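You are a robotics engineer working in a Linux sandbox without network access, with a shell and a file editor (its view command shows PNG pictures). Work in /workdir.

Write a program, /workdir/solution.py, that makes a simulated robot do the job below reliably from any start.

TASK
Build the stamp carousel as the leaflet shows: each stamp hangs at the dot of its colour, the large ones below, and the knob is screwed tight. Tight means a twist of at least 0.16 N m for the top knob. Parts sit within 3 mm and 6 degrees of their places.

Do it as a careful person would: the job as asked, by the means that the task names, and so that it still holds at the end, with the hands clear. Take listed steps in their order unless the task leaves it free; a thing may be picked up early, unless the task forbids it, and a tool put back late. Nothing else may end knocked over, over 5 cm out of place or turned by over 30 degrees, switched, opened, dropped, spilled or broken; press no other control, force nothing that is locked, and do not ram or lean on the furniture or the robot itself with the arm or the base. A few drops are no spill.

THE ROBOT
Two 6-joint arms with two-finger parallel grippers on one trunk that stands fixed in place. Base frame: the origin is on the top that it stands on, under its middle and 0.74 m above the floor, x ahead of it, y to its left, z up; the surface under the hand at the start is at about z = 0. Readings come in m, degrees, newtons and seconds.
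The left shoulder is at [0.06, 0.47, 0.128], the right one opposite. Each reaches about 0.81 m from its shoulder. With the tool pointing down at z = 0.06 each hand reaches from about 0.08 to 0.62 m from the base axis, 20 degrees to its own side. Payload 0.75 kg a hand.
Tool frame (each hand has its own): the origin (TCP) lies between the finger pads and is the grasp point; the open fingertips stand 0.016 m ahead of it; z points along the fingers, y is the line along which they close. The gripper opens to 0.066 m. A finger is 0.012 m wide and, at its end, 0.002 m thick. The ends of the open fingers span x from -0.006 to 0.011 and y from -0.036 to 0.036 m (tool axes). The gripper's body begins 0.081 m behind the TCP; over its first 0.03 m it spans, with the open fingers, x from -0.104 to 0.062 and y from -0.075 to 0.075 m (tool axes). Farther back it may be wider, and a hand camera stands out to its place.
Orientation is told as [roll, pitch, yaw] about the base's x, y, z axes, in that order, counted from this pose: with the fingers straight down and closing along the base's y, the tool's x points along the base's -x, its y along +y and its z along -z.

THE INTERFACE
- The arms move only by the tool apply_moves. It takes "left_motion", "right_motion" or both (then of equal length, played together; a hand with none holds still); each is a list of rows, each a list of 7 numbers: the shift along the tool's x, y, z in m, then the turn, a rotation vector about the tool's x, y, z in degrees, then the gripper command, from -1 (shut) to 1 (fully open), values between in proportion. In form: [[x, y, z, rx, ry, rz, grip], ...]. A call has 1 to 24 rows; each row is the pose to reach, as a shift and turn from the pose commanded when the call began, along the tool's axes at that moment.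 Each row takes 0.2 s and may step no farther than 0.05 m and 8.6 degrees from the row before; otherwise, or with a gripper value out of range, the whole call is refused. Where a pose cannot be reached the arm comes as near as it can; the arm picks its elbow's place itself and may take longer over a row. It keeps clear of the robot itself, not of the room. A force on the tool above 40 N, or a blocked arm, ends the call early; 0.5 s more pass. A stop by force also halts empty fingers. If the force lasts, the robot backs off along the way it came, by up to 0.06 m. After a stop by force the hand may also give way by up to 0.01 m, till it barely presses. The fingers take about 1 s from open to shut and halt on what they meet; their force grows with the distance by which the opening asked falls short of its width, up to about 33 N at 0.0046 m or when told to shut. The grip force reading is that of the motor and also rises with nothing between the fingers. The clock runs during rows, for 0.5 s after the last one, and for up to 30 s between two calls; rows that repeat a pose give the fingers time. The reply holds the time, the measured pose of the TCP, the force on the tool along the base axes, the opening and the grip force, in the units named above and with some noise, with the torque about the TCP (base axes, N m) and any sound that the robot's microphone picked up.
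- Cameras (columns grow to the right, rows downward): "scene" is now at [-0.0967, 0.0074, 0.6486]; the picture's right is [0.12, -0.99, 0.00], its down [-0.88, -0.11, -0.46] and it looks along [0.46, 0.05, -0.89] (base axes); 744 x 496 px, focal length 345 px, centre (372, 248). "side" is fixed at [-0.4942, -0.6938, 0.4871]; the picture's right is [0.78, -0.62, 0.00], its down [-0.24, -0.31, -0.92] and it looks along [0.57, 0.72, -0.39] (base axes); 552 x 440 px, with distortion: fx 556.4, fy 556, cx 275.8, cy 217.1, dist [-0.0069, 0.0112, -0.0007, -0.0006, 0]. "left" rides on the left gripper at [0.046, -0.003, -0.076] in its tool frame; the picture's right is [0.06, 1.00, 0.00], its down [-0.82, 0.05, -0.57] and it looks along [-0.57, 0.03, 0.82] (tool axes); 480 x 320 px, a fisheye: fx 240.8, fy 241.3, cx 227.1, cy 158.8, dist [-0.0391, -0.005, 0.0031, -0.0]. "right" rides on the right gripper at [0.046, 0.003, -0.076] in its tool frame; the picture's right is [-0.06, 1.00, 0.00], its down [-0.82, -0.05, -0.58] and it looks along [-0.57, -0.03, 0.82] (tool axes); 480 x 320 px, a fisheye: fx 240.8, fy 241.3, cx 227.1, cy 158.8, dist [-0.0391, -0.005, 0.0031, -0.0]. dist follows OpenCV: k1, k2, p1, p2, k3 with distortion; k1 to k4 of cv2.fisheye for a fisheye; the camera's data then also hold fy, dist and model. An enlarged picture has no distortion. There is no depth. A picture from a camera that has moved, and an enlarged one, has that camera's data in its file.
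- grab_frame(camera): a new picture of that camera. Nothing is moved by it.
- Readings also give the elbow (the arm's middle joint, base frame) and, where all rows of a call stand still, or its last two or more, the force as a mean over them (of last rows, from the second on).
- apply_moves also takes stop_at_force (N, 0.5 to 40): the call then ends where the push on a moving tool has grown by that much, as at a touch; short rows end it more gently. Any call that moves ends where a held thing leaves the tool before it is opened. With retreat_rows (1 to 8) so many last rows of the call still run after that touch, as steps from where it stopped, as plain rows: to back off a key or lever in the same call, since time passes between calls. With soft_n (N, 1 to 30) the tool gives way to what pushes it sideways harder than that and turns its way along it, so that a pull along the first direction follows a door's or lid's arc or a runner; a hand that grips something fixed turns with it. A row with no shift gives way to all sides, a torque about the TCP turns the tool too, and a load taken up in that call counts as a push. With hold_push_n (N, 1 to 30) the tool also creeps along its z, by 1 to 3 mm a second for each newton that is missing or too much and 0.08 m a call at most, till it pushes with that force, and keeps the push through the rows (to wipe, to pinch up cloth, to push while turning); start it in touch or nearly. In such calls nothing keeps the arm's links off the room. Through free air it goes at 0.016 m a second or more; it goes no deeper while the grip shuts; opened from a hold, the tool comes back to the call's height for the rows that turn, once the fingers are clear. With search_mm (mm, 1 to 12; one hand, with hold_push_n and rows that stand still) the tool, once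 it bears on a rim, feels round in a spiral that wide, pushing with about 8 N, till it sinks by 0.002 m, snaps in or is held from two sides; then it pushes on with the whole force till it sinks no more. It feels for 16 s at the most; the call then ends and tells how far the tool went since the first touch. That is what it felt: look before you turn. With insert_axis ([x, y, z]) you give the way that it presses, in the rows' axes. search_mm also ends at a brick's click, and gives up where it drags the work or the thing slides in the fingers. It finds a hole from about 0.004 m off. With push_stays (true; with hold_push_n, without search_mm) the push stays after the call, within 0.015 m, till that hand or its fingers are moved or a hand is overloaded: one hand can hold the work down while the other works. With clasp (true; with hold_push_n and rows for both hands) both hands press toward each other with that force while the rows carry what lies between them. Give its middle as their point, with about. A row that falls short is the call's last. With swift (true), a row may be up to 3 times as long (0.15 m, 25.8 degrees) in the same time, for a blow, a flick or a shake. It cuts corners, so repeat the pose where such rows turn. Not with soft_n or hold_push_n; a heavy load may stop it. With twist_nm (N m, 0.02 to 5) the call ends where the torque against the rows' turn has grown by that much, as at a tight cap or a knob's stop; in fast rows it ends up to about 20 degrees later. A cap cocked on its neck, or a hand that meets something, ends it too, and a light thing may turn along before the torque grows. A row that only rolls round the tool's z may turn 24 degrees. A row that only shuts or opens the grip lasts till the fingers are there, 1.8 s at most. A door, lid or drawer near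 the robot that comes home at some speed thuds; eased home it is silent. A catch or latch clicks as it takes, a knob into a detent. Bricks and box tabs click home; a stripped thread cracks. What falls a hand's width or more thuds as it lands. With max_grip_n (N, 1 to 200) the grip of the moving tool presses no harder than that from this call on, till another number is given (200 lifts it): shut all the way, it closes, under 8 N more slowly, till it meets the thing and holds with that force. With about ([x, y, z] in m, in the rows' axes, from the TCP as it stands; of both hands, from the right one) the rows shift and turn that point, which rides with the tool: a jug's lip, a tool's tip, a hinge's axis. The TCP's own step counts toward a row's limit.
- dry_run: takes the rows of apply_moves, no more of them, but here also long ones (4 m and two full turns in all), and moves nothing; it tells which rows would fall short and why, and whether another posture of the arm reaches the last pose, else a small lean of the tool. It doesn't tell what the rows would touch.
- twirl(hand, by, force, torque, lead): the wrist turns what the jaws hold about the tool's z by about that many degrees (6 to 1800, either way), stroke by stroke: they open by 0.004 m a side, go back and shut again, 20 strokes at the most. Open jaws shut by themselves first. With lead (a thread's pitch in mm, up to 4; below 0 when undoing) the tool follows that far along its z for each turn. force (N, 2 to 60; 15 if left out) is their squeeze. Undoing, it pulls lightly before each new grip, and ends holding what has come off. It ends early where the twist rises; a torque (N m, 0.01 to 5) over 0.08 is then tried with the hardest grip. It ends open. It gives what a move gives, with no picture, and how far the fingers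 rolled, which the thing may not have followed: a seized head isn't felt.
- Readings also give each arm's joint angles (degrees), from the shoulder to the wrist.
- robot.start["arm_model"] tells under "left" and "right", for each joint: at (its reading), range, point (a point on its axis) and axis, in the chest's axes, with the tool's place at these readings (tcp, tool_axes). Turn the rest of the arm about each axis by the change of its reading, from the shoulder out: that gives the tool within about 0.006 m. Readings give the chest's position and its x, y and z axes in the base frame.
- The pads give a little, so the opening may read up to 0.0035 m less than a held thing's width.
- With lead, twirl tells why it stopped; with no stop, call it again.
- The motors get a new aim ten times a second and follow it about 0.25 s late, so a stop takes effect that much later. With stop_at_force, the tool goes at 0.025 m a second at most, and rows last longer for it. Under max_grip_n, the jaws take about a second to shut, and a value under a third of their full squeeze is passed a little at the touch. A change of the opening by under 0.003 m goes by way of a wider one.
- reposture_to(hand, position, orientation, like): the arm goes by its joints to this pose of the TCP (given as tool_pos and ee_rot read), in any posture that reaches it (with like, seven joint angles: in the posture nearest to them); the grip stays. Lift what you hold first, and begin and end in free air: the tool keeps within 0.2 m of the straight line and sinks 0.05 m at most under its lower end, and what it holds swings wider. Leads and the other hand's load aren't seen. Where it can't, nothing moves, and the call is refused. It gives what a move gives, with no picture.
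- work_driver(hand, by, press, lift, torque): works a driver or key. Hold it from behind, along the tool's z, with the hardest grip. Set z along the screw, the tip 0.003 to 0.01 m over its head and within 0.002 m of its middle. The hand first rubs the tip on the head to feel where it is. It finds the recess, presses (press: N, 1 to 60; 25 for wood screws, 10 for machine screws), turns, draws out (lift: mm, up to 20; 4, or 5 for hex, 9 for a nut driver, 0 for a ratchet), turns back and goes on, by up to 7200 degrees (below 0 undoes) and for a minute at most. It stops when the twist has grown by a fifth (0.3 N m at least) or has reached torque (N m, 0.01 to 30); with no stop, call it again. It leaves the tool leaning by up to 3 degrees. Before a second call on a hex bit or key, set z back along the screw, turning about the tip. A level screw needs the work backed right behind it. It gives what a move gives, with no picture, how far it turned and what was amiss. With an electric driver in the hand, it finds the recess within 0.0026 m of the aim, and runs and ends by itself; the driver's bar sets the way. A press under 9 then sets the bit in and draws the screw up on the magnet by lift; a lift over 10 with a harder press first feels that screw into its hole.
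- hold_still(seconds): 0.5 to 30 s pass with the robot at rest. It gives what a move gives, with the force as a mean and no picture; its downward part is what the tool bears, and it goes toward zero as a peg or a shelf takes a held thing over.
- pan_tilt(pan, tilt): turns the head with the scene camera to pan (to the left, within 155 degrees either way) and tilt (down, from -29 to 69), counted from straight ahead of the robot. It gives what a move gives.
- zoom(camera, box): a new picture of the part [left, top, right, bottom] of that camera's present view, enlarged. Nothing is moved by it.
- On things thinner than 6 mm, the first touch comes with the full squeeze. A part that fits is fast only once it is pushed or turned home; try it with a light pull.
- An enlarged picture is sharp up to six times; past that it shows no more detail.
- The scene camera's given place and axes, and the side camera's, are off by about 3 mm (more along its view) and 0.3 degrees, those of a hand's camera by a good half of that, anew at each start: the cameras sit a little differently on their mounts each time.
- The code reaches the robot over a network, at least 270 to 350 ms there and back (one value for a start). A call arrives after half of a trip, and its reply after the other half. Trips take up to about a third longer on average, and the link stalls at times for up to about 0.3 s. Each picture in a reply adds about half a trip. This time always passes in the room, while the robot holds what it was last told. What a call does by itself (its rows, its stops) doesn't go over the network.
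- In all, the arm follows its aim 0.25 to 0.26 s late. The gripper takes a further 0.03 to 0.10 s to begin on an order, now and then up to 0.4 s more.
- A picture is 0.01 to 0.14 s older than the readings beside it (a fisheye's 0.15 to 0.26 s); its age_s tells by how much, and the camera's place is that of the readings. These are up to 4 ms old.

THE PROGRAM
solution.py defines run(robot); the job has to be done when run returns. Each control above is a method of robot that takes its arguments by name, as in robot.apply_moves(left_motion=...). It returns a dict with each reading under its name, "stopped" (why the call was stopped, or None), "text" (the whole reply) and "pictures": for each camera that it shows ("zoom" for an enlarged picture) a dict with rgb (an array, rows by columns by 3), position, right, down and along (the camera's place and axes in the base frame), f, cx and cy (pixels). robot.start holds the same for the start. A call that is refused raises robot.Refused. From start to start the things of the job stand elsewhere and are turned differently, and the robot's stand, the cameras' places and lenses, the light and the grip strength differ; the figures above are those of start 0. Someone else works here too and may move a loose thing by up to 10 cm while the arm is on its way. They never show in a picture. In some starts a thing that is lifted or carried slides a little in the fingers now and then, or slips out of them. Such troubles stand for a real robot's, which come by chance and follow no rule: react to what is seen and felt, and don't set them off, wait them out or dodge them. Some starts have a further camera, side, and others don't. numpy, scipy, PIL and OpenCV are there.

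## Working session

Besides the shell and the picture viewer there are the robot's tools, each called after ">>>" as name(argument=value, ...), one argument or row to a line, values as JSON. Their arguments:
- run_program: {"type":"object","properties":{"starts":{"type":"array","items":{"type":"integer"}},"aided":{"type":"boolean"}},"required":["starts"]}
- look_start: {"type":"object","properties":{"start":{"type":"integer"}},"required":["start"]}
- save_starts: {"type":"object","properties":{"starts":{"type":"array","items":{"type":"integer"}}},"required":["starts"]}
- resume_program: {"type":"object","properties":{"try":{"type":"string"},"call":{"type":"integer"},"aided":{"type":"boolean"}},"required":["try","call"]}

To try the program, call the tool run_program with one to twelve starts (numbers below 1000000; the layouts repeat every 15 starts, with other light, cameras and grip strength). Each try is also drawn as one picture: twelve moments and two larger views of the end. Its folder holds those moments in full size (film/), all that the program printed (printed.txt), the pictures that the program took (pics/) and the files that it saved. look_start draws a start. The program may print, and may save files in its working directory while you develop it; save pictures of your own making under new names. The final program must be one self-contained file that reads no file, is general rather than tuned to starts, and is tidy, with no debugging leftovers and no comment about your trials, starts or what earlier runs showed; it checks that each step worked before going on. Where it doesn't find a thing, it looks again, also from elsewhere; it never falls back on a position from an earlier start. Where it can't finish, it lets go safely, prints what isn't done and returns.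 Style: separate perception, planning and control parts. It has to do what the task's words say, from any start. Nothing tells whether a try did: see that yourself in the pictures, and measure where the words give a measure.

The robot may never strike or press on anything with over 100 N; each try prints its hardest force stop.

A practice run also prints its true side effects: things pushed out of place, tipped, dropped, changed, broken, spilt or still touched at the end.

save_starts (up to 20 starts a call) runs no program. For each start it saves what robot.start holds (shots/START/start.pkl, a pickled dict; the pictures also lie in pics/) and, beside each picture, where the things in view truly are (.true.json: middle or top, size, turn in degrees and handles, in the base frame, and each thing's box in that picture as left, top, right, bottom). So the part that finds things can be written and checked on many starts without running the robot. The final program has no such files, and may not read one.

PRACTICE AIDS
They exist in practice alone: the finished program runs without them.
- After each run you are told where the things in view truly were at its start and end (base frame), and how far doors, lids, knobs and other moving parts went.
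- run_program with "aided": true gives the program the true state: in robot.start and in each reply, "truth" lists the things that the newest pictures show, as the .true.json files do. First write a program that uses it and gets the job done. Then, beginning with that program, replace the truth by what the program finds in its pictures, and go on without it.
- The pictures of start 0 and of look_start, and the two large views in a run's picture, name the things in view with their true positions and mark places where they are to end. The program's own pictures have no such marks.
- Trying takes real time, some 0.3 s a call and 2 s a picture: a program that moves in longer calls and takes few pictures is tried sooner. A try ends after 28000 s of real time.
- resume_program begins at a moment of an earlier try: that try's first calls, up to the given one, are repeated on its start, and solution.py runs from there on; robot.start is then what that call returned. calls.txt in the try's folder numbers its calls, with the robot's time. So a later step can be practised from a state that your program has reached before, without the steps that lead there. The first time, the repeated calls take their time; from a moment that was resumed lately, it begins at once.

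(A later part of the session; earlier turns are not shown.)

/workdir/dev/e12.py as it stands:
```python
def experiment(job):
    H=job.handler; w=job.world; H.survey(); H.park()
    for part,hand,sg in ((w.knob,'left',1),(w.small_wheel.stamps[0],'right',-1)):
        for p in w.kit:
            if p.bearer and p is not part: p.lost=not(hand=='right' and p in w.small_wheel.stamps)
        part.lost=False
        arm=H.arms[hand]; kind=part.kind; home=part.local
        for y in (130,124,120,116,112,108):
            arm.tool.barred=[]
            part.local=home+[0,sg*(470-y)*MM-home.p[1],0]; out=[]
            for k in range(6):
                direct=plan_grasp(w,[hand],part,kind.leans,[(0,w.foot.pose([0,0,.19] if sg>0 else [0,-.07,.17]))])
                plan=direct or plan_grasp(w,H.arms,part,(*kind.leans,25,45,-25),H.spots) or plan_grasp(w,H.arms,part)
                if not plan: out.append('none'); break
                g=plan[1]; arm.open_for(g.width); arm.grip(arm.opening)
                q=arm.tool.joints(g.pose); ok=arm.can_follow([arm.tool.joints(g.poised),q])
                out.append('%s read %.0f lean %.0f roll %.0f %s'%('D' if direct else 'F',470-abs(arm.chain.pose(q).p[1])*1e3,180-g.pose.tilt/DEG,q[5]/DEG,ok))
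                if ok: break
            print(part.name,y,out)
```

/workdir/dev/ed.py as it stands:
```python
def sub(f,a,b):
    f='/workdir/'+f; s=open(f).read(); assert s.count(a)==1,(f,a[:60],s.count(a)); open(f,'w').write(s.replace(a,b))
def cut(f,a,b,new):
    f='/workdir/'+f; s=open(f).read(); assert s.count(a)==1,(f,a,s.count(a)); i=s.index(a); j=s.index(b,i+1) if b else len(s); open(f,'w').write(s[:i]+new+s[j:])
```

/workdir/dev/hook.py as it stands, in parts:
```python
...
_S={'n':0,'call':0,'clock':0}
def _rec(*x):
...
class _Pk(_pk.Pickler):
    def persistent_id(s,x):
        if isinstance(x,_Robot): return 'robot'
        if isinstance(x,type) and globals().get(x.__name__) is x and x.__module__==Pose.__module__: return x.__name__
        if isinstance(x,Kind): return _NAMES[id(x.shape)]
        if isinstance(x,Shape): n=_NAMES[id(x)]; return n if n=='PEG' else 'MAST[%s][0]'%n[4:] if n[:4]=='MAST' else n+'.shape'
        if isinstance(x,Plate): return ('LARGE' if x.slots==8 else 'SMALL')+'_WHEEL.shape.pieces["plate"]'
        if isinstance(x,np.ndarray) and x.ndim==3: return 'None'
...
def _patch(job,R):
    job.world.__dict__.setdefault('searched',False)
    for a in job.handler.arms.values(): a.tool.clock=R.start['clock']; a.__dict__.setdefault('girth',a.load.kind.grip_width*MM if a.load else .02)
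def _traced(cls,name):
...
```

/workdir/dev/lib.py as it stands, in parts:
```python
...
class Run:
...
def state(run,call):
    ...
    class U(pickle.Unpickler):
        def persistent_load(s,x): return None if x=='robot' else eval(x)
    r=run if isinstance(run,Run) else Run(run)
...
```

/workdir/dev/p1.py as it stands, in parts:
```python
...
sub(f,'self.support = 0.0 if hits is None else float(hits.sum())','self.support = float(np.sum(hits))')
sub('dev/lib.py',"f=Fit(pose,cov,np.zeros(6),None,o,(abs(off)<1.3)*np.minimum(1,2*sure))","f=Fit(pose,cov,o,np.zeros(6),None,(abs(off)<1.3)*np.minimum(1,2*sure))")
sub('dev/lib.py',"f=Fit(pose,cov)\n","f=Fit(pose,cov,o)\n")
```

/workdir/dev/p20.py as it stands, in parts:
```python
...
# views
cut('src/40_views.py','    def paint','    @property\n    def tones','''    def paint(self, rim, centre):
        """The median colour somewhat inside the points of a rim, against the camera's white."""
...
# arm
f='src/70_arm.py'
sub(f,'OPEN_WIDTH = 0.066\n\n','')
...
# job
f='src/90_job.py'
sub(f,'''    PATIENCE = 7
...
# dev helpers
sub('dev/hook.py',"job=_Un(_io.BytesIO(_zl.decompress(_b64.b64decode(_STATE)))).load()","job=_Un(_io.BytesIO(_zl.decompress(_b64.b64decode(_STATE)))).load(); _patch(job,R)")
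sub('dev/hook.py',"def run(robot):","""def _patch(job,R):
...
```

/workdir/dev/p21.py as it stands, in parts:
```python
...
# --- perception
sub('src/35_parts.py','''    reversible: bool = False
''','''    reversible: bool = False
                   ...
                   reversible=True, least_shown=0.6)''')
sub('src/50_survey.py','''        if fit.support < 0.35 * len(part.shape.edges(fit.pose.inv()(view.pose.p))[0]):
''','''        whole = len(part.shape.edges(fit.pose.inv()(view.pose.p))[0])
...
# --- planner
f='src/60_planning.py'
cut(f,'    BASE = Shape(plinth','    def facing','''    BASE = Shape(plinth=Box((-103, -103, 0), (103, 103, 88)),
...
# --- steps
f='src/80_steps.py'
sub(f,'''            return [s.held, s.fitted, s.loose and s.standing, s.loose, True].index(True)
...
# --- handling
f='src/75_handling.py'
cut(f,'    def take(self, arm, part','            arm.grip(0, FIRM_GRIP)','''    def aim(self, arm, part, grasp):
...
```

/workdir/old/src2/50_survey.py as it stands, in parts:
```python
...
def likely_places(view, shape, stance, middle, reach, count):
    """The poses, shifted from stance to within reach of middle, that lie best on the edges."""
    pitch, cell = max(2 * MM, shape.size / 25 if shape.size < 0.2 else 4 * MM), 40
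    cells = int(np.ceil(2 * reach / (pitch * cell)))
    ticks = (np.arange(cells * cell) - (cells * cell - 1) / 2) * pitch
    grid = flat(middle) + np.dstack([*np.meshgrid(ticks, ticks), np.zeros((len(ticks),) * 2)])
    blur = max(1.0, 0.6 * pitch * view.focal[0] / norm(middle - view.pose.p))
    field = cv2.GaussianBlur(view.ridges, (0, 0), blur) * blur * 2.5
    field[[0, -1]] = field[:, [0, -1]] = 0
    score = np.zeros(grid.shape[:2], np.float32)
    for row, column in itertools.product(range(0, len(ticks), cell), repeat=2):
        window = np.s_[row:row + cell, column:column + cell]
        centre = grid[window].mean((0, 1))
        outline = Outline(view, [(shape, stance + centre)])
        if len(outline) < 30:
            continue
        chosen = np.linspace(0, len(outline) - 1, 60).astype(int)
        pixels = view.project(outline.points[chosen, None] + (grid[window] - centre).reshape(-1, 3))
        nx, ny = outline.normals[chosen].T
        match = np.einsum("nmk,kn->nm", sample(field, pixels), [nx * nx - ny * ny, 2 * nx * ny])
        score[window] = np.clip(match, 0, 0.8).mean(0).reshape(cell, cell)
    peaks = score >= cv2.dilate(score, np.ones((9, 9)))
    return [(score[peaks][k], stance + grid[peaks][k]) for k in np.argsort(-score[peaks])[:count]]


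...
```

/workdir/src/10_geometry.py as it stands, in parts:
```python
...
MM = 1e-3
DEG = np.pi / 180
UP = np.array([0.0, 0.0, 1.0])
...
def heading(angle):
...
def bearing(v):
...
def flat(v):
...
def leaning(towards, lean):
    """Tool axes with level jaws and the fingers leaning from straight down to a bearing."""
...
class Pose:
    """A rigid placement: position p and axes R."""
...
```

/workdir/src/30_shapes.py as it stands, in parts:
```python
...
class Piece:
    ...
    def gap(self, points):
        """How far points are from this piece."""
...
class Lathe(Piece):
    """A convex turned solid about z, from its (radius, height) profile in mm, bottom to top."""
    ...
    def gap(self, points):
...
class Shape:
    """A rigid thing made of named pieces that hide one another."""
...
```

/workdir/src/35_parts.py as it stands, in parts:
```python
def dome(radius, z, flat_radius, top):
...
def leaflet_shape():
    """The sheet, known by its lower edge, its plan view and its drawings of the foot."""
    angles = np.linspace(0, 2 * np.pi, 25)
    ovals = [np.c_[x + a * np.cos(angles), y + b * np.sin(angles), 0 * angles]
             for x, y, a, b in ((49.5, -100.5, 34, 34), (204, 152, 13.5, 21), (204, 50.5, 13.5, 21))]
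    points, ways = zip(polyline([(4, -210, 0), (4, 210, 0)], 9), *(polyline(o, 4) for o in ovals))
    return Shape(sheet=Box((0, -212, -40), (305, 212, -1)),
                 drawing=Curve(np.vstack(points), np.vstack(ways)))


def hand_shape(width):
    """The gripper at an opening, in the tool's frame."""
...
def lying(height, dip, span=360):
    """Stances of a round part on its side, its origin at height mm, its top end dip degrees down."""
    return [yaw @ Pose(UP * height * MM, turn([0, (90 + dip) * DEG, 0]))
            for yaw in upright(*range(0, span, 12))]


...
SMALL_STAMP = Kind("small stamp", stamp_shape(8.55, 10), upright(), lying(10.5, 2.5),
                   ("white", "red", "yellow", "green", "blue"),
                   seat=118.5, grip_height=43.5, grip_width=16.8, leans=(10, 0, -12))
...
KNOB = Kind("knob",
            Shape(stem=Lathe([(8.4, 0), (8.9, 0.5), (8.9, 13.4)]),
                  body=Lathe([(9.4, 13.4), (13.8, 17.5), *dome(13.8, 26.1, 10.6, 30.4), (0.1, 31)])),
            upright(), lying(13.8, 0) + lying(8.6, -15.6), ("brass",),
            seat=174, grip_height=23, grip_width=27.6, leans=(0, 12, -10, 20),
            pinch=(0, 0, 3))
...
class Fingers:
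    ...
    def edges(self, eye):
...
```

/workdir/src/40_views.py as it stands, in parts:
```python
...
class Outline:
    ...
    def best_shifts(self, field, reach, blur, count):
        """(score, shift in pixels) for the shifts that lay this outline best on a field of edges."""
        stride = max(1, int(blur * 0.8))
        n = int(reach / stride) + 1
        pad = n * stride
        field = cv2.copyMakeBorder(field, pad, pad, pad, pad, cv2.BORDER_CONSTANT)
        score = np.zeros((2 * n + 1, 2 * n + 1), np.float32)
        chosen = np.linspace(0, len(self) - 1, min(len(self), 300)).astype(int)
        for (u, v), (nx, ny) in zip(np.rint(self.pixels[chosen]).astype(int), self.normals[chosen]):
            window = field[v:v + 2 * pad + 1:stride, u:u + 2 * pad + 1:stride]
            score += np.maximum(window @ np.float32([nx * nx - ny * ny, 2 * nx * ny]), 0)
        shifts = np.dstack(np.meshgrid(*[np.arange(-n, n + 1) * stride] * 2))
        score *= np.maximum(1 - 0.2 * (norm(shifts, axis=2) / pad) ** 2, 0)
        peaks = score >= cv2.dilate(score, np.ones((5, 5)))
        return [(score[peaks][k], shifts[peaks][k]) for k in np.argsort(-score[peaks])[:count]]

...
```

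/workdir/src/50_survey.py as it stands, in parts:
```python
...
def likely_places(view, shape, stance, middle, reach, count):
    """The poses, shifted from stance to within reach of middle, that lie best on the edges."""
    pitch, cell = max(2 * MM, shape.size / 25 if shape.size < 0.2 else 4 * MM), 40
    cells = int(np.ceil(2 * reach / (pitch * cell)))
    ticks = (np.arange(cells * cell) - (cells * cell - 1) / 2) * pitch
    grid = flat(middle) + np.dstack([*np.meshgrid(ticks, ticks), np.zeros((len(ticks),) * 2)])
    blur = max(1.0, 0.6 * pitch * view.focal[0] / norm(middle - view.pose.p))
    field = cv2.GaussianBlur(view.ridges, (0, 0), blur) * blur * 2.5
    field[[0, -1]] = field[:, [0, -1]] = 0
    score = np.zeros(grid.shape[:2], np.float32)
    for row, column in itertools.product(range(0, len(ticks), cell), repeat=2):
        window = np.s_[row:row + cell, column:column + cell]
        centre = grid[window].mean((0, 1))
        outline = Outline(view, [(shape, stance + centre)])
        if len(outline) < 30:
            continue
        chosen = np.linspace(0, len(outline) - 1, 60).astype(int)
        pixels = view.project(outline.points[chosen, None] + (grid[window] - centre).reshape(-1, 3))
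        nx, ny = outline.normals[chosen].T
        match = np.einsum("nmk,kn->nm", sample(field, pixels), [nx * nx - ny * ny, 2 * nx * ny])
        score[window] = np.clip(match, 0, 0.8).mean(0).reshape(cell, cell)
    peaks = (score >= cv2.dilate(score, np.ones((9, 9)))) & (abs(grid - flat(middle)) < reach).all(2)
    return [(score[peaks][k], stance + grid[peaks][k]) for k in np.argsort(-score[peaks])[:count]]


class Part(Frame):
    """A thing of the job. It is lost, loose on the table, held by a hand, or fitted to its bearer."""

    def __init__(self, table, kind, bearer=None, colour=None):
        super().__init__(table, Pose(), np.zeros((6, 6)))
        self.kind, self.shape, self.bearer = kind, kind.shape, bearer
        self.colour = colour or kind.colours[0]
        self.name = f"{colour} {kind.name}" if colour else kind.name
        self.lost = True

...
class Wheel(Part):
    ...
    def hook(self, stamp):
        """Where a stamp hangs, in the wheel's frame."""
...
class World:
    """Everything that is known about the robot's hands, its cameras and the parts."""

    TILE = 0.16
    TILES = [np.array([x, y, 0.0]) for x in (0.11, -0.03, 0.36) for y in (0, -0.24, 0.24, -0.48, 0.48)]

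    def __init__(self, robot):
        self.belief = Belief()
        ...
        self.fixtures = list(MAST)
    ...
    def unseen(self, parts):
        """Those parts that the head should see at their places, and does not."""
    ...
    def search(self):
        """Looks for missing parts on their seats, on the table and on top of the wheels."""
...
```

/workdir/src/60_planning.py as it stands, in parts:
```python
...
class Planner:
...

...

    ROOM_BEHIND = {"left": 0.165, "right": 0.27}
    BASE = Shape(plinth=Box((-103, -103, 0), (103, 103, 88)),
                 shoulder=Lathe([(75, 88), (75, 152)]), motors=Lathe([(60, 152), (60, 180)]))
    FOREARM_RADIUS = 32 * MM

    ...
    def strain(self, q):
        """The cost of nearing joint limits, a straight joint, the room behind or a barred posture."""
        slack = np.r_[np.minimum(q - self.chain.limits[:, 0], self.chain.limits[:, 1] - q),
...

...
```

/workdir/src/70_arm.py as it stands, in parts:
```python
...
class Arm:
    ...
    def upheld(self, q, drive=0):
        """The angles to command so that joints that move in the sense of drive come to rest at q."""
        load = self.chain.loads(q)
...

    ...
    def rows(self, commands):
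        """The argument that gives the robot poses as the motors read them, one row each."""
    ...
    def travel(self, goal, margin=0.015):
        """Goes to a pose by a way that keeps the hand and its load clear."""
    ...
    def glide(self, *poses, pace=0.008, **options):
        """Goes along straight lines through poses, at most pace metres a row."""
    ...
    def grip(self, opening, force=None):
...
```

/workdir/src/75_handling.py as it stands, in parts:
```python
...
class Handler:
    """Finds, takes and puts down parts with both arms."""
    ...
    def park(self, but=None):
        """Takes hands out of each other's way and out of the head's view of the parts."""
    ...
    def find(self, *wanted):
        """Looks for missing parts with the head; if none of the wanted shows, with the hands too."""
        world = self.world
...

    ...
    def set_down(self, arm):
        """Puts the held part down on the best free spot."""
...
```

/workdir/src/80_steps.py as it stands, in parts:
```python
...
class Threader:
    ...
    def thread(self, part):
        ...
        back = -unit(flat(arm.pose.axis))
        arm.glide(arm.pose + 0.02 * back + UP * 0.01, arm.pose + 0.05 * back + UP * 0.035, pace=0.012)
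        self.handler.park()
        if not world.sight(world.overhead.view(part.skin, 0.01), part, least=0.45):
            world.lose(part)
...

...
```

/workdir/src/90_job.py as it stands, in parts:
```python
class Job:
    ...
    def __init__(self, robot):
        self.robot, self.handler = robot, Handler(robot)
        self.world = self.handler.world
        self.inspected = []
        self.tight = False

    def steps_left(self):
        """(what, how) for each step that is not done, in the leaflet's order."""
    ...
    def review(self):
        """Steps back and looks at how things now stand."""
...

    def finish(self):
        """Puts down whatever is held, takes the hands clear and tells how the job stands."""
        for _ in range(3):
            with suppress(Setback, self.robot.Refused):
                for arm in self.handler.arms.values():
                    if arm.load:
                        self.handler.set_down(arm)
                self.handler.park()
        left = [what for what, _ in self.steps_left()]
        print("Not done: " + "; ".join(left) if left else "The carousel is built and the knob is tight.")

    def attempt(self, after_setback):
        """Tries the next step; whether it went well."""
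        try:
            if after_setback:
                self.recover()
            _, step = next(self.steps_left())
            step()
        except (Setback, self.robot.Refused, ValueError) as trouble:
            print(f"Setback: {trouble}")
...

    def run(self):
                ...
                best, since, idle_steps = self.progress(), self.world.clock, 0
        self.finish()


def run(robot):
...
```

>>> run_program(
  starts=[0],
  aided=true,
)

```text
start 0: the program ran to its end; ended at 62 s after 154 calls; force stops 0; side effects: none; picture: runs/024_start0/film.png
truly, at the start (base frame, m): carousel foot middle [0.144, -0.024, 0.09], turned -67.0 degrees; short sleeve middle [0.198, 0.158, 0.032], turned -89.0 degrees; large wheel middle [0.141, 0.283, 0.018], turned -64.0 degrees; large stamp middle [0.138, -0.228, 0.035], turned -88.0 degrees; large stamp middle [0.01, -0.291, 0.035], turned -88.0 degrees; large stamp middle [0.077, -0.347, 0.035], turned -88.0 degrees; large stamp middle [0.201, -0.168, 0.035], turned -88.0 degrees; large stamp middle [0.071, -0.172, 0.035], turned -88.0 degrees; large stamp middle [0.205, -0.285, 0.035], turned -88.0 degrees; large stamp middle [0.008, -0.232, 0.035], turned -88.0 degrees; large stamp middle [0.14, -0.287, 0.035], turned -88.0 degrees; long sleeve middle [0.137, 0.155, 0.037], turned -89.0 degrees; small wheel middle [0.024, 0.187, 0.018], turned -64.0 degrees; small stamp middle [0.012, -0.349, 0.035], turned -88.0 degrees; small stamp middle [0.073, -0.23, 0.035], turned -88.0 degrees; small stamp middle [0.006, -0.174, 0.035], turned -88.0 degrees
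truly, at the end (base frame, m): carousel foot middle [0.144, -0.024, 0.09], turned -67.0 degrees; short sleeve middle [0.198, 0.158, 0.032], turned -89.0 degrees; large wheel middle [0.141, 0.283, 0.018], turned -64.0 degrees; large stamp middle [0.138, -0.228, 0.035], turned -88.0 degrees; large stamp middle [0.01, -0.291, 0.035], turned -88.0 degrees; large stamp middle [0.077, -0.347, 0.035], turned -88.0 degrees; large stamp middle [0.201, -0.168, 0.035], turned -88.0 degrees; large stamp middle [0.071, -0.172, 0.035], turned -88.0 degrees; large stamp middle [0.205, -0.285, 0.035], turned -88.0 degrees; large stamp middle [0.008, -0.232, 0.035], turned -88.0 degrees; large stamp middle [0.14, -0.287, 0.035], turned -88.0 degrees; long sleeve middle [0.137, 0.155, 0.037], turned -89.0 degrees; small wheel middle [0.024, 0.187, 0.018], turned -64.0 degrees; small stamp middle [0.012, -0.349, 0.035], turned -88.0 degrees; small stamp middle [0.073, -0.23, 0.035], turned -88.0 degrees; small stamp middle [0.006, -0.174, 0.035], turned -88.0 degrees
knob 15 yaw    0 132b 116b 114b 114b 116b
knob 15 yaw   15 140b 128b 120b 122b 122b
knob 15 yaw  -15 122b 110b 108b 108b 110b
knob 15 yaw   90 140b 140b 140b 140b 140b
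knob 15 yaw  165 140b 140b 140b 140? 140?
knob 15 yaw  180 140b 140b 140? 140? 140?
knob 15 yaw  195 140b 140? 140? 140? 140?
knob 7 yaw    0 132b 116b 114b 114b 116b
knob 7 yaw   15 140b 128b 120b 120b 120b
knob 7 yaw  -15 124b 110b 108b 110b 110b
knob 7 yaw   90 140b 140b 140b 140b 140b
knob 7 yaw  165 140b 140b 140b 140? 140?
knob 7 yaw  180 140b 140? 140? 140? 140?
knob 7 yaw  195 140b 140? 140? 140? 140?
small stamp 15 yaw    0 120b 114b 116b 116b 116b
small stamp 15 yaw   15 116b 110b 112b 110b 112b
small stamp 15 yaw  -15 132b 122b 118b 120b 120b
small stamp 15 yaw   90 140b 140b 140b 140b 140b
small stamp 15 yaw  165 140? 140? 140? 140? 140?
small stamp 15 yaw  180 140? 140? 140? 140? 140?
small stamp 15 yaw  195 140b 140? 140? 140? 140?
small stamp 7 yaw    0 120b 114b 114b 114b 114b
small stamp 7 yaw   15 116b 110b 112b 112b 112b
small stamp 7 yaw  -15 130b 122b 116b 118b 118b
small stamp 7 yaw   90 140b 140b 140b 140b 140b
small stamp 7 yaw  165 140? 140? 140? 140? 140?
small stamp 7 yaw  180 140? 140? 140? 140? 140?
small stamp 7 yaw  195 140? 140? 140? 140? 140?
right hand would fall short: row 1, 2, 3, 4, 5, 6, 7, 8, 9, 10, 11, 12, 13, 14, 15, 16, 17, 18, 19, 20, 21, 22, 23, 24 (row 1: joint 6 at its end (1 is at the shoulder); short by 0.017 m and 6.0 degrees; no clear posture reaches the last pose from here)
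```

```bash
cd /workdir && cat > dev/e13.py <<'E'


def experiment(job):
    H=job.handler; w=job.world; H.park(); R=_S['robot']; res=[]
    for kind,hand,sg,z in ((KNOB,'left',1,.031),(SMALL_STAMP,'right',-1,.0515)):
        arm=H.arms[hand]
        arm.grip((kind.grip_width+15)*MM); arm.grip(arm.opening)
        for b in (45,60,75,90,100,110,120,135):
            out=[]
            for yaw,lean in ((0,0),(0,12),(-30,25),(-20,25),(-10,25),(0,25),(10,25),(20,25),(30,25)):
                Rm=leaning(-sg*(b+yaw)*DEG,-lean*DEG); ds=np.arange(146,99,-2)
                poses=[Pose(np.array([.06,sg*.47,z])+d*MM*heading(-sg*b*DEG)-Rm@(np.array([2.4,0,10.5])*MM),Rm) for d in ds]
                t=R._r.dry_run(**arm.rows(poses))['text']
                m=re.search(r"\(row (\d+): ([^;]*)",t)
                out.append('%3d%s'%(ds[int(m[1])-1],'b' if 'body' in m[2] else '?') if m else ' ok ')
                if m and 'body' in m[2] and int(m[1])>1: res.append((hand,arm.opening,poses[int(m[1])-1]))
            print(kind.name,'bearing %4d'%b,*out)
    _rec('probe',res)
E
./mk dev/e13.py
```

```text
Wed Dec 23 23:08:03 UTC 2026
```

>>> run_program(
  starts=[0],
  aided=true,
)

```text
start 0: the program ran to its end; ended at 59 s after 154 calls; force stops 0; side effects: none; picture: runs/025_start0/film.png
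truly, at the start (base frame, m): carousel foot middle [0.144, -0.024, 0.09], turned -67.0 degrees; short sleeve middle [0.198, 0.158, 0.032], turned -89.0 degrees; large wheel middle [0.141, 0.283, 0.018], turned -64.0 degrees; large stamp middle [0.138, -0.228, 0.035], turned -88.0 degrees; large stamp middle [0.01, -0.291, 0.035], turned -88.0 degrees; large stamp middle [0.077, -0.347, 0.035], turned -88.0 degrees; large stamp middle [0.201, -0.168, 0.035], turned -88.0 degrees; large stamp middle [0.071, -0.172, 0.035], turned -88.0 degrees; large stamp middle [0.205, -0.285, 0.035], turned -88.0 degrees; large stamp middle [0.008, -0.232, 0.035], turned -88.0 degrees; large stamp middle [0.14, -0.287, 0.035], turned -88.0 degrees; long sleeve middle [0.137, 0.155, 0.037], turned -89.0 degrees; small wheel middle [0.024, 0.187, 0.018], turned -64.0 degrees; small stamp middle [0.012, -0.349, 0.035], turned -88.0 degrees; small stamp middle [0.073, -0.23, 0.035], turned -88.0 degrees; small stamp middle [0.006, -0.174, 0.035], turned -88.0 degrees
truly, at the end (base frame, m): carousel foot middle [0.144, -0.024, 0.09], turned -67.0 degrees; short sleeve middle [0.198, 0.158, 0.032], turned -89.0 degrees; large wheel middle [0.141, 0.283, 0.018], turned -64.0 degrees; large stamp middle [0.138, -0.228, 0.035], turned -88.0 degrees; large stamp middle [0.01, -0.291, 0.035], turned -88.0 degrees; large stamp middle [0.077, -0.347, 0.035], turned -88.0 degrees; large stamp middle [0.201, -0.168, 0.035], turned -88.0 degrees; large stamp middle [0.071, -0.172, 0.035], turned -88.0 degrees; large stamp middle [0.205, -0.285, 0.035], turned -88.0 degrees; large stamp middle [0.008, -0.232, 0.035], turned -88.0 degrees; large stamp middle [0.14, -0.287, 0.035], turned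 -88.0 degrees; long sleeve middle [0.137, 0.155, 0.037], turned -89.0 degrees; small wheel middle [0.024, 0.187, 0.018], turned -64.0 degrees; small stamp middle [0.012, -0.349, 0.035], turned -88.0 degrees; small stamp middle [0.073, -0.23, 0.035], turned -88.0 degrees; small stamp middle [0.006, -0.174, 0.035], turned -88.0 degrees
knob bearing   45 130b 120b 130b 126b 122b 120b 118b 124b 128b
knob bearing   60 128b 116b 128b 124b 122b 116b 112b 112b 118b
knob bearing   75 126b 110b 122b 118b 114b 110b 112b 116b 120b
knob bearing   90 130b 116b 116b 110b 110b 114b 118b 122b 126b
knob bearing  100 132b 118b 122b 116b 114b 116b 120b 124b 128b
knob bearing  110 130b 116b 126b 122b 116b 116b 120b 124b 146b
knob bearing  120 146b 146b 146b 124b 146b 146b 146b 146b 146b
knob bearing  135 146b 146b 146b 146b 146b 146b 146b 146b 146b
small stamp bearing   45 124b 122b 130b 128b 124b 122b 120b 124b 128b
small stamp bearing   60 122b 118b 126b 124b 122b 118b 116b 116b 120b
small stamp bearing   75 116b 110b 118b 116b 114b 112b 114b 116b 118b
small stamp bearing   90 122b 116b 118b 114b 114b 116b 120b 122b 124b
small stamp bearing  100 124b 118b 124b 120b 116b 118b 122b 124b 128b
small stamp bearing  110 124b 118b 126b 124b 120b 120b 122b 124b 128b
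small stamp bearing  120 146b 146b 128b 126b 122b 146b 146b 146b 146b
small stamp bearing  135 146b 146b 146b 146b 146b 146b 146b 146b 146b
```

```bash
cd /workdir/dev && cat > t21.py <<'E'
from lib import *
R=Run('025_start0'); res=[e for e in R.other if e[0]=='probe'][0][1]
B=Shape(plinth=Lathe([(104, 0), (104, 85)]), shoulder=Lathe([(77, 85), (77, 150)]),motors=Lathe([(62, 150), (62, 180)]))
D={}
for h,w,p in res:
    s=np.array([.06,.47 if h=='left' else -.47,0]); g=B.gap(p(hand_shape(w).skin)-s).min()
    D.setdefault((h,round(abs(bearing(p(np.array([2.4,0,10.5])*MM)-s))/DEG)),[]).append(round(g*1e3,1))
for k,v in D.items(): print(k,*v)
E
python3 t21.py
```

```text
('left', 45) -6.2 1.8 6.7 6.8 7.2 9.1 3.3 4.8 4.7
('left', 60) -8.2 -2.2 4.7 4.8 7.2 5.2 -2.6 -6.9 -5.1
('left', 75) -10.2 -8.2 -1.2 -1.1 -0.7 -0.7 -2.6 -3.0 -3.2
('left', 90) -6.2 -2.2 -7.1 -8.9 -4.6 3.2 3.3 2.8 2.7
('left', 100) -4.2 -0.2 -1.2 -3.0 -0.7 5.2 5.2 4.8 4.7
('left', 110) -6.2 -2.2 2.7 2.8 1.3 5.2 5.2 4.8
('left', 120) 4.8
('right', 45) -12.2 3.8 8.7 9.7 9.2 10.2 5.2 5.7 6.7
('right', 60) -14.2 -0.2 4.7 5.7 7.2 6.2 1.3 -2.2 -1.2
('right', 75) -18.0 -7.4 -3.2 -2.2 -0.7 0.3 -0.7 -2.2 -3.2
('right', 90) -14.2 -2.2 -3.2 -4.1 -0.7 4.2 5.2 3.8 2.7
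('right', 100) -12.2 -0.2 2.7 1.8 1.3 6.2 7.2 5.7 6.7
('right', 110) -12.2 -0.2 4.7 5.7 5.2 8.2 7.2 5.7 6.7
('right', 120) 6.7 7.7 7.2
```

```bash
cd /workdir/dev && cat > t21.py <<'E'
from lib import *
R=Run('025_start0'); res=[e for e in R.other if e[0]=='probe'][0][1]
for hh in (45,55,65,75):
  B=Shape(plinth=Lathe([(109, 0), (109, hh)]), shoulder=Lathe([(75, hh), (75, 150)]),motors=Lathe([(62, 150), (62, 180)]))
  D={}
  for h,w,p in res:
    s=np.array([.06,.47 if h=='left' else -.47,0]); g=B.gap(p(hand_shape(w).skin)-s).min()
    D.setdefault((h,round(abs(bearing(p(np.array([2.4,0,10.5])*MM)-s))/DEG)),[]).append(round(g*1e3,1))
  for k,v in D.items(): 
    if k[1] in (45,100,110): print(hh,k,*v)
E
python3 t21.py
```

```text
45 ('left', 45) -4.2 3.8 1.7 1.8 2.2 4.1 -1.7 -0.2 -0.3
45 ('left', 100) -2.2 1.8 -6.2 -8.0 -5.7 0.2 0.2 -0.2 -0.3
45 ('left', 110) -4.2 -0.2 -2.3 -2.2 -3.7 0.2 0.2 -0.2
45 ('right', 45) -10.2 5.8 5.9 6.6 6.2 6.9 4.6 4.7 4.9
45 ('right', 100) -10.2 1.8 4.6 4.6 4.6 4.8 5.1 4.7 4.9
45 ('right', 110) -10.2 1.8 4.6 4.7 4.6 5.6 5.1 4.7 4.9
55 ('left', 45) -4.2 3.8 1.7 1.8 2.2 4.1 -1.7 -0.2 -0.3
55 ('left', 100) -2.2 1.8 -6.2 -8.0 -5.7 0.2 0.2 -0.2 -0.3
55 ('left', 110) -4.2 -0.2 -2.3 -2.2 -3.7 0.2 0.2 -0.2
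55 ('right', 45) -10.2 5.8 3.7 4.7 4.2 5.2 0.2 0.7 1.7
55 ('right', 100) -10.2 1.8 -2.3 -3.2 -3.7 1.2 2.2 0.7 1.7
55 ('right', 110) -10.2 1.8 -0.3 0.7 0.2 3.2 2.2 0.7 1.7
65 ('left', 45) -4.2 3.8 1.7 1.8 2.2 4.1 -1.7 -0.2 -0.3
65 ('left', 100) -2.2 1.8 -6.2 -8.0 -5.7 0.2 0.2 -0.2 -0.3
65 ('left', 110) -4.2 -0.2 -2.3 -2.2 -3.7 0.2 0.2 -0.2
65 ('right', 45) -10.2 5.8 3.7 4.7 4.2 5.2 0.2 0.7 1.7
65 ('right', 100) -10.2 1.8 -2.3 -3.2 -3.7 1.2 2.2 0.7 1.7
65 ('right', 110) -10.2 1.8 -0.3 0.7 0.2 3.2 2.2 0.7 1.7
75 ('left', 45) -4.2 3.8 1.7 1.8 2.2 4.1 -1.7 -0.2 -0.3
75 ('left', 100) -2.2 1.8 -6.2 -8.0 -5.7 0.2 0.2 -0.2 -0.3
75 ('left', 110) -4.2 -0.2 -2.3 -2.2 -3.7 0.2 0.2 -0.2
75 ('right', 45) -10.2 5.8 3.7 4.7 4.2 5.2 0.2 0.7 1.7
75 ('right', 100) -10.2 1.8 -2.3 -3.2 -3.7 1.2 2.2 0.7 1.7
75 ('right', 110) -10.2 1.8 -0.3 0.7 0.2 3.2 2.2 0.7 1.7
```

```bash
cd /workdir/dev && cat > p22.py <<'E'
from ed import *
f='src/60_planning.py'
cut(f,'    BASE = Shape(plinth','    FOREARM_RADIUS','''    BASE = Shape(plinth=Lathe([(109, 0), (109, 65)]), shoulder=Lathe([(73, 65), (73, 150)]),
                 motors=Lathe([(60, 150), (60, 180)]))
''')
sub(f,'"""The cost of nearing joint limits, a straight joint, the room behind or a barred posture."""','"""The cost of nearing joint limits, straight joints, the room behind or barred postures."""')
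f='src/35_parts.py'
sub(f,'''    ovals = [np.c_[x + a * np.cos(angles), y + b * np.sin(angles), 0 * angles]
             for x, y, a, b in ((49.5, -100.5, 34, 34), (204, 152, 13.5, 21), (204, 50.5, 13.5, 21))]
''','''    drawn = (49.5, -100.5, 34, 34), (204, 152, 13.5, 21), (204, 50.5, 13.5, 21)
    ovals = [np.c_[x + a * np.cos(angles), y + b * np.sin(angles), 0 * angles]
             for x, y, a, b in drawn]
''')
sub(f,'"""Stances of a round part on its side, its origin at height mm, its top end dip degrees down."""','"""Stances of a round part on its side: its origin at height mm, its top dip degrees down."""')
sub(f,'''                  body=Lathe([(9.4, 13.4), (13.8, 17.5), *dome(13.8, 26.1, 10.6, 30.4), (0.1, 31)])),
''','''                  body=Lathe([(9.4, 13.4), (13.8, 17.5), *dome(13.8, 26.1, 10.6, 30.4),
                              (0.1, 31)])),
''')
sub('src/40_views.py','"""(score, shift in pixels) for the shifts that lay this outline best on a field of edges."""','"""(score, shift in pixels) of the shifts that lay this outline best on a field of edges."""')
f='src/50_survey.py'
sub(f,'''    peaks = (score >= cv2.dilate(score, np.ones((9, 9)))) & (abs(grid - flat(middle)) < reach).all(2)
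''','''    peaks = score >= cv2.dilate(score, np.ones((9, 9)))
    peaks &= (abs(grid - flat(middle)) < reach).all(2)
''')
sub(f,'"""A thing of the job. It is lost, loose on the table, held by a hand, or fitted to its bearer."""','"""A thing of the job: lost, loose on the table, held by a hand, or fitted to its bearer."""')
sub(f,'''    TILES = [np.array([x, y, 0.0]) for x in (0.11, -0.03, 0.36) for y in (0, -0.24, 0.24, -0.48, 0.48)]
''','''    TILES = [np.array([x, y, 0.0]) for x in (0.11, -0.03, 0.36)
             for y in (0, -0.24, 0.24, -0.48, 0.48)]
''')
sub('src/70_arm.py','"""The angles to command so that joints that move in the sense of drive come to rest at q."""','"""The angles to command so that joints moving in the sense of drive come to rest at q."""')
sub('src/75_handling.py','"""Looks for missing parts with the head; if none of the wanted shows, with the hands too."""','"""Looks for missing parts with the head; if no wanted one shows, with the hands too."""')
sub('src/80_steps.py','''        arm.glide(arm.pose + 0.02 * back + UP * 0.01, arm.pose + 0.05 * back + UP * 0.035, pace=0.012)
''','''        arm.glide(arm.pose + 0.02 * back + UP * 0.01, arm.pose + 0.05 * back + UP * 0.035,
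                  pace=0.012)
''')
E
python3 p22.py; cd ..; sed -i 's/for y in (130,124,120,116,112,108)/for y in (124,120,116,112,108,104)/' dev/e12.py; ./mk dev/e12.py
```

```text
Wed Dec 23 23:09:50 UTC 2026
```

>>> run_program(
  starts=[0],
  aided=true,
)

```text
start 0: the program ran to its end; ended at 139 s after 99 calls; force stops 0; side effects: none; picture: runs/026_start0/film.png
truly, at the start (base frame, m): carousel foot middle [0.144, -0.024, 0.09], turned -67.0 degrees; short sleeve middle [0.198, 0.158, 0.032], turned -89.0 degrees; large wheel middle [0.141, 0.283, 0.018], turned -64.0 degrees; large stamp middle [0.138, -0.228, 0.035], turned -88.0 degrees; large stamp middle [0.01, -0.291, 0.035], turned -88.0 degrees; large stamp middle [0.077, -0.347, 0.035], turned -88.0 degrees; large stamp middle [0.201, -0.168, 0.035], turned -88.0 degrees; large stamp middle [0.071, -0.172, 0.035], turned -88.0 degrees; large stamp middle [0.205, -0.285, 0.035], turned -88.0 degrees; large stamp middle [0.008, -0.232, 0.035], turned -88.0 degrees; large stamp middle [0.14, -0.287, 0.035], turned -88.0 degrees; long sleeve middle [0.137, 0.155, 0.037], turned -89.0 degrees; small wheel middle [0.024, 0.187, 0.018], turned -64.0 degrees; small stamp middle [0.012, -0.349, 0.035], turned -88.0 degrees; small stamp middle [0.073, -0.23, 0.035], turned -88.0 degrees; small stamp middle [0.006, -0.174, 0.035], turned -88.0 degrees
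truly, at the end (base frame, m): carousel foot middle [0.144, -0.024, 0.09], turned -67.0 degrees; short sleeve middle [0.198, 0.158, 0.032], turned -89.0 degrees; large wheel middle [0.141, 0.283, 0.018], turned -64.0 degrees; large stamp middle [0.138, -0.228, 0.035], turned -88.0 degrees; large stamp middle [0.01, -0.291, 0.035], turned -88.0 degrees; large stamp middle [0.077, -0.347, 0.035], turned -88.0 degrees; large stamp middle [0.201, -0.168, 0.035], turned -88.0 degrees; large stamp middle [0.071, -0.172, 0.035], turned -88.0 degrees; large stamp middle [0.205, -0.285, 0.035], turned -88.0 degrees; large stamp middle [0.008, -0.232, 0.035], turned -88.0 degrees; large stamp middle [0.14, -0.287, 0.035], turned -88.0 degrees; long sleeve middle [0.137, 0.155, 0.037], turned -89.0 degrees; small wheel middle [0.024, 0.187, 0.018], turned -64.0 degrees; small stamp middle [0.012, -0.349, 0.035], turned -88.0 degrees; small stamp middle [0.073, -0.23, 0.035], turned -88.0 degrees; small stamp middle [0.006, -0.174, 0.035], turned -88.0 degrees
knob 124 ['D read 123 lean 10 roll 1 False', 'D read 123 lean 10 roll -9 True']
knob 120 ['D read 119 lean 10 roll 1 False', 'D read 119 lean 10 roll -9 False', 'D read 121 lean 10 roll 11 False', 'D read 119 lean 20 roll -171 False', 'D read 120 lean 20 roll 166 False', 'D read 119 lean 20 roll -164 False']
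knob 116 ['D read 115 lean 10 roll 1 False', 'D read 118 lean 10 roll -9 False', 'D read 117 lean 10 roll 11 False', 'D read 115 lean 20 roll -171 False', 'F read 116 lean 25 roll 1 False', 'F read 119 lean 25 roll -5 False']
knob 112 ['D read 114 lean 10 roll 1 False', 'D read 114 lean 10 roll -9 False', 'D read 113 lean 10 roll 11 False', 'F read 114 lean 25 roll 1 False', 'none']
knob 108 ['D read 110 lean 10 roll 1 False', 'F read 110 lean 25 roll 1 False', 'none']
knob 104 ['D read 106 lean 10 roll 1 False', 'none']
white small stamp 124 ['D read 126 lean 12 roll -1 True']
white small stamp 120 ['D read 122 lean 12 roll -1 False', 'D read 121 lean 12 roll -11 False', 'D read 122 lean 12 roll 9 True']
white small stamp 116 ['D read 118 lean 12 roll -1 False', 'D read 119 lean 12 roll -11 False', 'D read 121 lean 12 roll 9 True']
white small stamp 112 ['D read 116 lean 12 roll -1 False', 'D read 115 lean 12 roll -11 False', 'D read 117 lean 12 roll 9 False', 'F read 118 lean 25 roll -1 False', 'F read 119 lean 25 roll 6 False', 'F read 116 lean 25 roll -8 False']
white small stamp 108 ['D read 112 lean 12 roll -1 False', 'D read 111 lean 12 roll -11 False', 'D read 113 lean 12 roll 8 False', 'F read 114 lean 25 roll -1 False', 'none']
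white small stamp 104 ['D read 108 lean 12 roll -1 False', 'none']
```

```bash
cd /workdir && python3 - <<'E'
import sys; sys.path.insert(0,'dev')
from ed import *
sub('dev/e12.py',"        for p in w.kit:\n","        H.arms[hand].travel(Pose([.005,sg*.32,.13],leaning(-sg*110*DEG,-10*DEG)))\n        for p in w.kit:\n")
sub('dev/e12.py',"q[5]/DEG,ok))","q[5]/DEG,ok or re.search(r'.row \\d',_S['robot'].last['text'])[0]))")
E
./mk dev/e12.py
```

```text
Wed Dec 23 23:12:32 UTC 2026
```

>>> run_program(
  starts=[0],
  aided=true,
)

```text
start 0: the program ran to its end; ended at 85 s after 53 calls; force stops 0; side effects: none; picture: runs/027_start0/film.png
truly, at the start (base frame, m): carousel foot middle [0.144, -0.024, 0.09], turned -67.0 degrees; short sleeve middle [0.198, 0.158, 0.032], turned -89.0 degrees; large wheel middle [0.141, 0.283, 0.018], turned -64.0 degrees; large stamp middle [0.138, -0.228, 0.035], turned -88.0 degrees; large stamp middle [0.01, -0.291, 0.035], turned -88.0 degrees; large stamp middle [0.077, -0.347, 0.035], turned -88.0 degrees; large stamp middle [0.201, -0.168, 0.035], turned -88.0 degrees; large stamp middle [0.071, -0.172, 0.035], turned -88.0 degrees; large stamp middle [0.205, -0.285, 0.035], turned -88.0 degrees; large stamp middle [0.008, -0.232, 0.035], turned -88.0 degrees; large stamp middle [0.14, -0.287, 0.035], turned -88.0 degrees; long sleeve middle [0.137, 0.155, 0.037], turned -89.0 degrees; small wheel middle [0.024, 0.187, 0.018], turned -64.0 degrees; small stamp middle [0.012, -0.349, 0.035], turned -88.0 degrees; small stamp middle [0.073, -0.23, 0.035], turned -88.0 degrees; small stamp middle [0.006, -0.174, 0.035], turned -88.0 degrees
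truly, at the end (base frame, m): carousel foot middle [0.144, -0.024, 0.09], turned -67.0 degrees; short sleeve middle [0.198, 0.158, 0.032], turned -89.0 degrees; large wheel middle [0.141, 0.283, 0.018], turned -64.0 degrees; large stamp middle [0.138, -0.228, 0.035], turned -88.0 degrees; large stamp middle [0.01, -0.291, 0.035], turned -88.0 degrees; large stamp middle [0.077, -0.347, 0.035], turned -88.0 degrees; large stamp middle [0.201, -0.168, 0.035], turned -88.0 degrees; large stamp middle [0.071, -0.172, 0.035], turned -88.0 degrees; large stamp middle [0.205, -0.285, 0.035], turned -88.0 degrees; large stamp middle [0.008, -0.232, 0.035], turned -88.0 degrees; large stamp middle [0.14, -0.287, 0.035], turned -88.0 degrees; long sleeve middle [0.137, 0.155, 0.037], turned -89.0 degrees; small wheel middle [0.024, 0.187, 0.018], turned -64.0 degrees; small stamp middle [0.012, -0.349, 0.035], turned -88.0 degrees; small stamp middle [0.073, -0.23, 0.035], turned -88.0 degrees; small stamp middle [0.006, -0.174, 0.035], turned -88.0 degrees
knob 124 ['D read 123 lean 10 roll 1 True']
knob 120 ['D read 119 lean 10 roll 1 True']
knob 116 ['D read 115 lean 10 roll 1 True']
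knob 112 ['D read 114 lean 10 roll 1 True']
knob 108 ['D read 110 lean 10 roll 1  row 2', 'D read 110 lean 10 roll -9  row 1', 'F read 110 lean 25 roll 1  row 1', 'none']
knob 104 ['D read 106 lean 10 roll 1  row 1', 'none']
white small stamp 124 ['D read 126 lean 12 roll -1 True']
white small stamp 120 ['D read 122 lean 12 roll -1 True']
white small stamp 116 ['D read 118 lean 12 roll -1 True']
white small stamp 112 ['D read 116 lean 12 roll -1 True']
white small stamp 108 ['D read 112 lean 12 roll -1 True']
white small stamp 104 ['D read 108 lean 12 roll -1  row 1', 'none']
```

```bash
cd /workdir/dev && cat > p23.py <<'E'
from ed import *
f='src/90_job.py'
cut(f,'    def finish(self):','    def attempt','''    def finish(self):
        """Puts down whatever is held and takes the hands clear."""
        for _ in range(3):
            with suppress(*self.troubles):
                for arm in self.handler.arms.values():
                    if arm.load:
                        self.handler.set_down(arm)
                return self.review()

    def report(self):
        """Takes a last look at the carousel and tells how the job stands."""
        fitted = [part for part in self.world.kit if part.fitted]
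        left = [what for what, _ in self.steps_left()]
        left += [f"the {part.name} does not show in its place"
                 for part in self.world.unseen(fitted)]
        print(f"Not done: {'; '.join(left)}." if left else "The carousel is built, its knob tight.")

''')
sub(f,'''        self.robot, self.handler = robot, Handler(robot)
        self.world = self.handler.world
''','''        self.handler = Handler(robot)
        self.world = self.handler.world
        self.troubles = (Setback, robot.Refused, ValueError)
''')
sub(f,'except (Setback, self.robot.Refused, ValueError) as','except self.troubles as')
sub(f,'''        self.finish()
''','''        self.finish()
        self.report()
''')
sub('dev/hook.py',"        if isinstance(x,_Robot): return 'robot'\n","        if isinstance(x,_Robot): return 'robot'\n        if x is _S['robot'].Refused: return \"_S['robot'].Refused\"\n")
sub('dev/lib.py',"None if x=='robot' else","None if 'robot' in x else")
sub('dev/hook.py',"    job.world.__dict__.setdefault('searched',False)\n","    job.troubles=(Setback,R.Refused,ValueError)\n")
E
python3 p23.py; cd ..; sed -i 's/^PROB,PROB2=.*/PROB,PROB2=0.1,0.2/' dev/e8.py; ./mk dev/e8.py; python3 dev/lint.py | tail -2
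```

```text
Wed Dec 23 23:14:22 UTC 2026
defs unused []
long []
```

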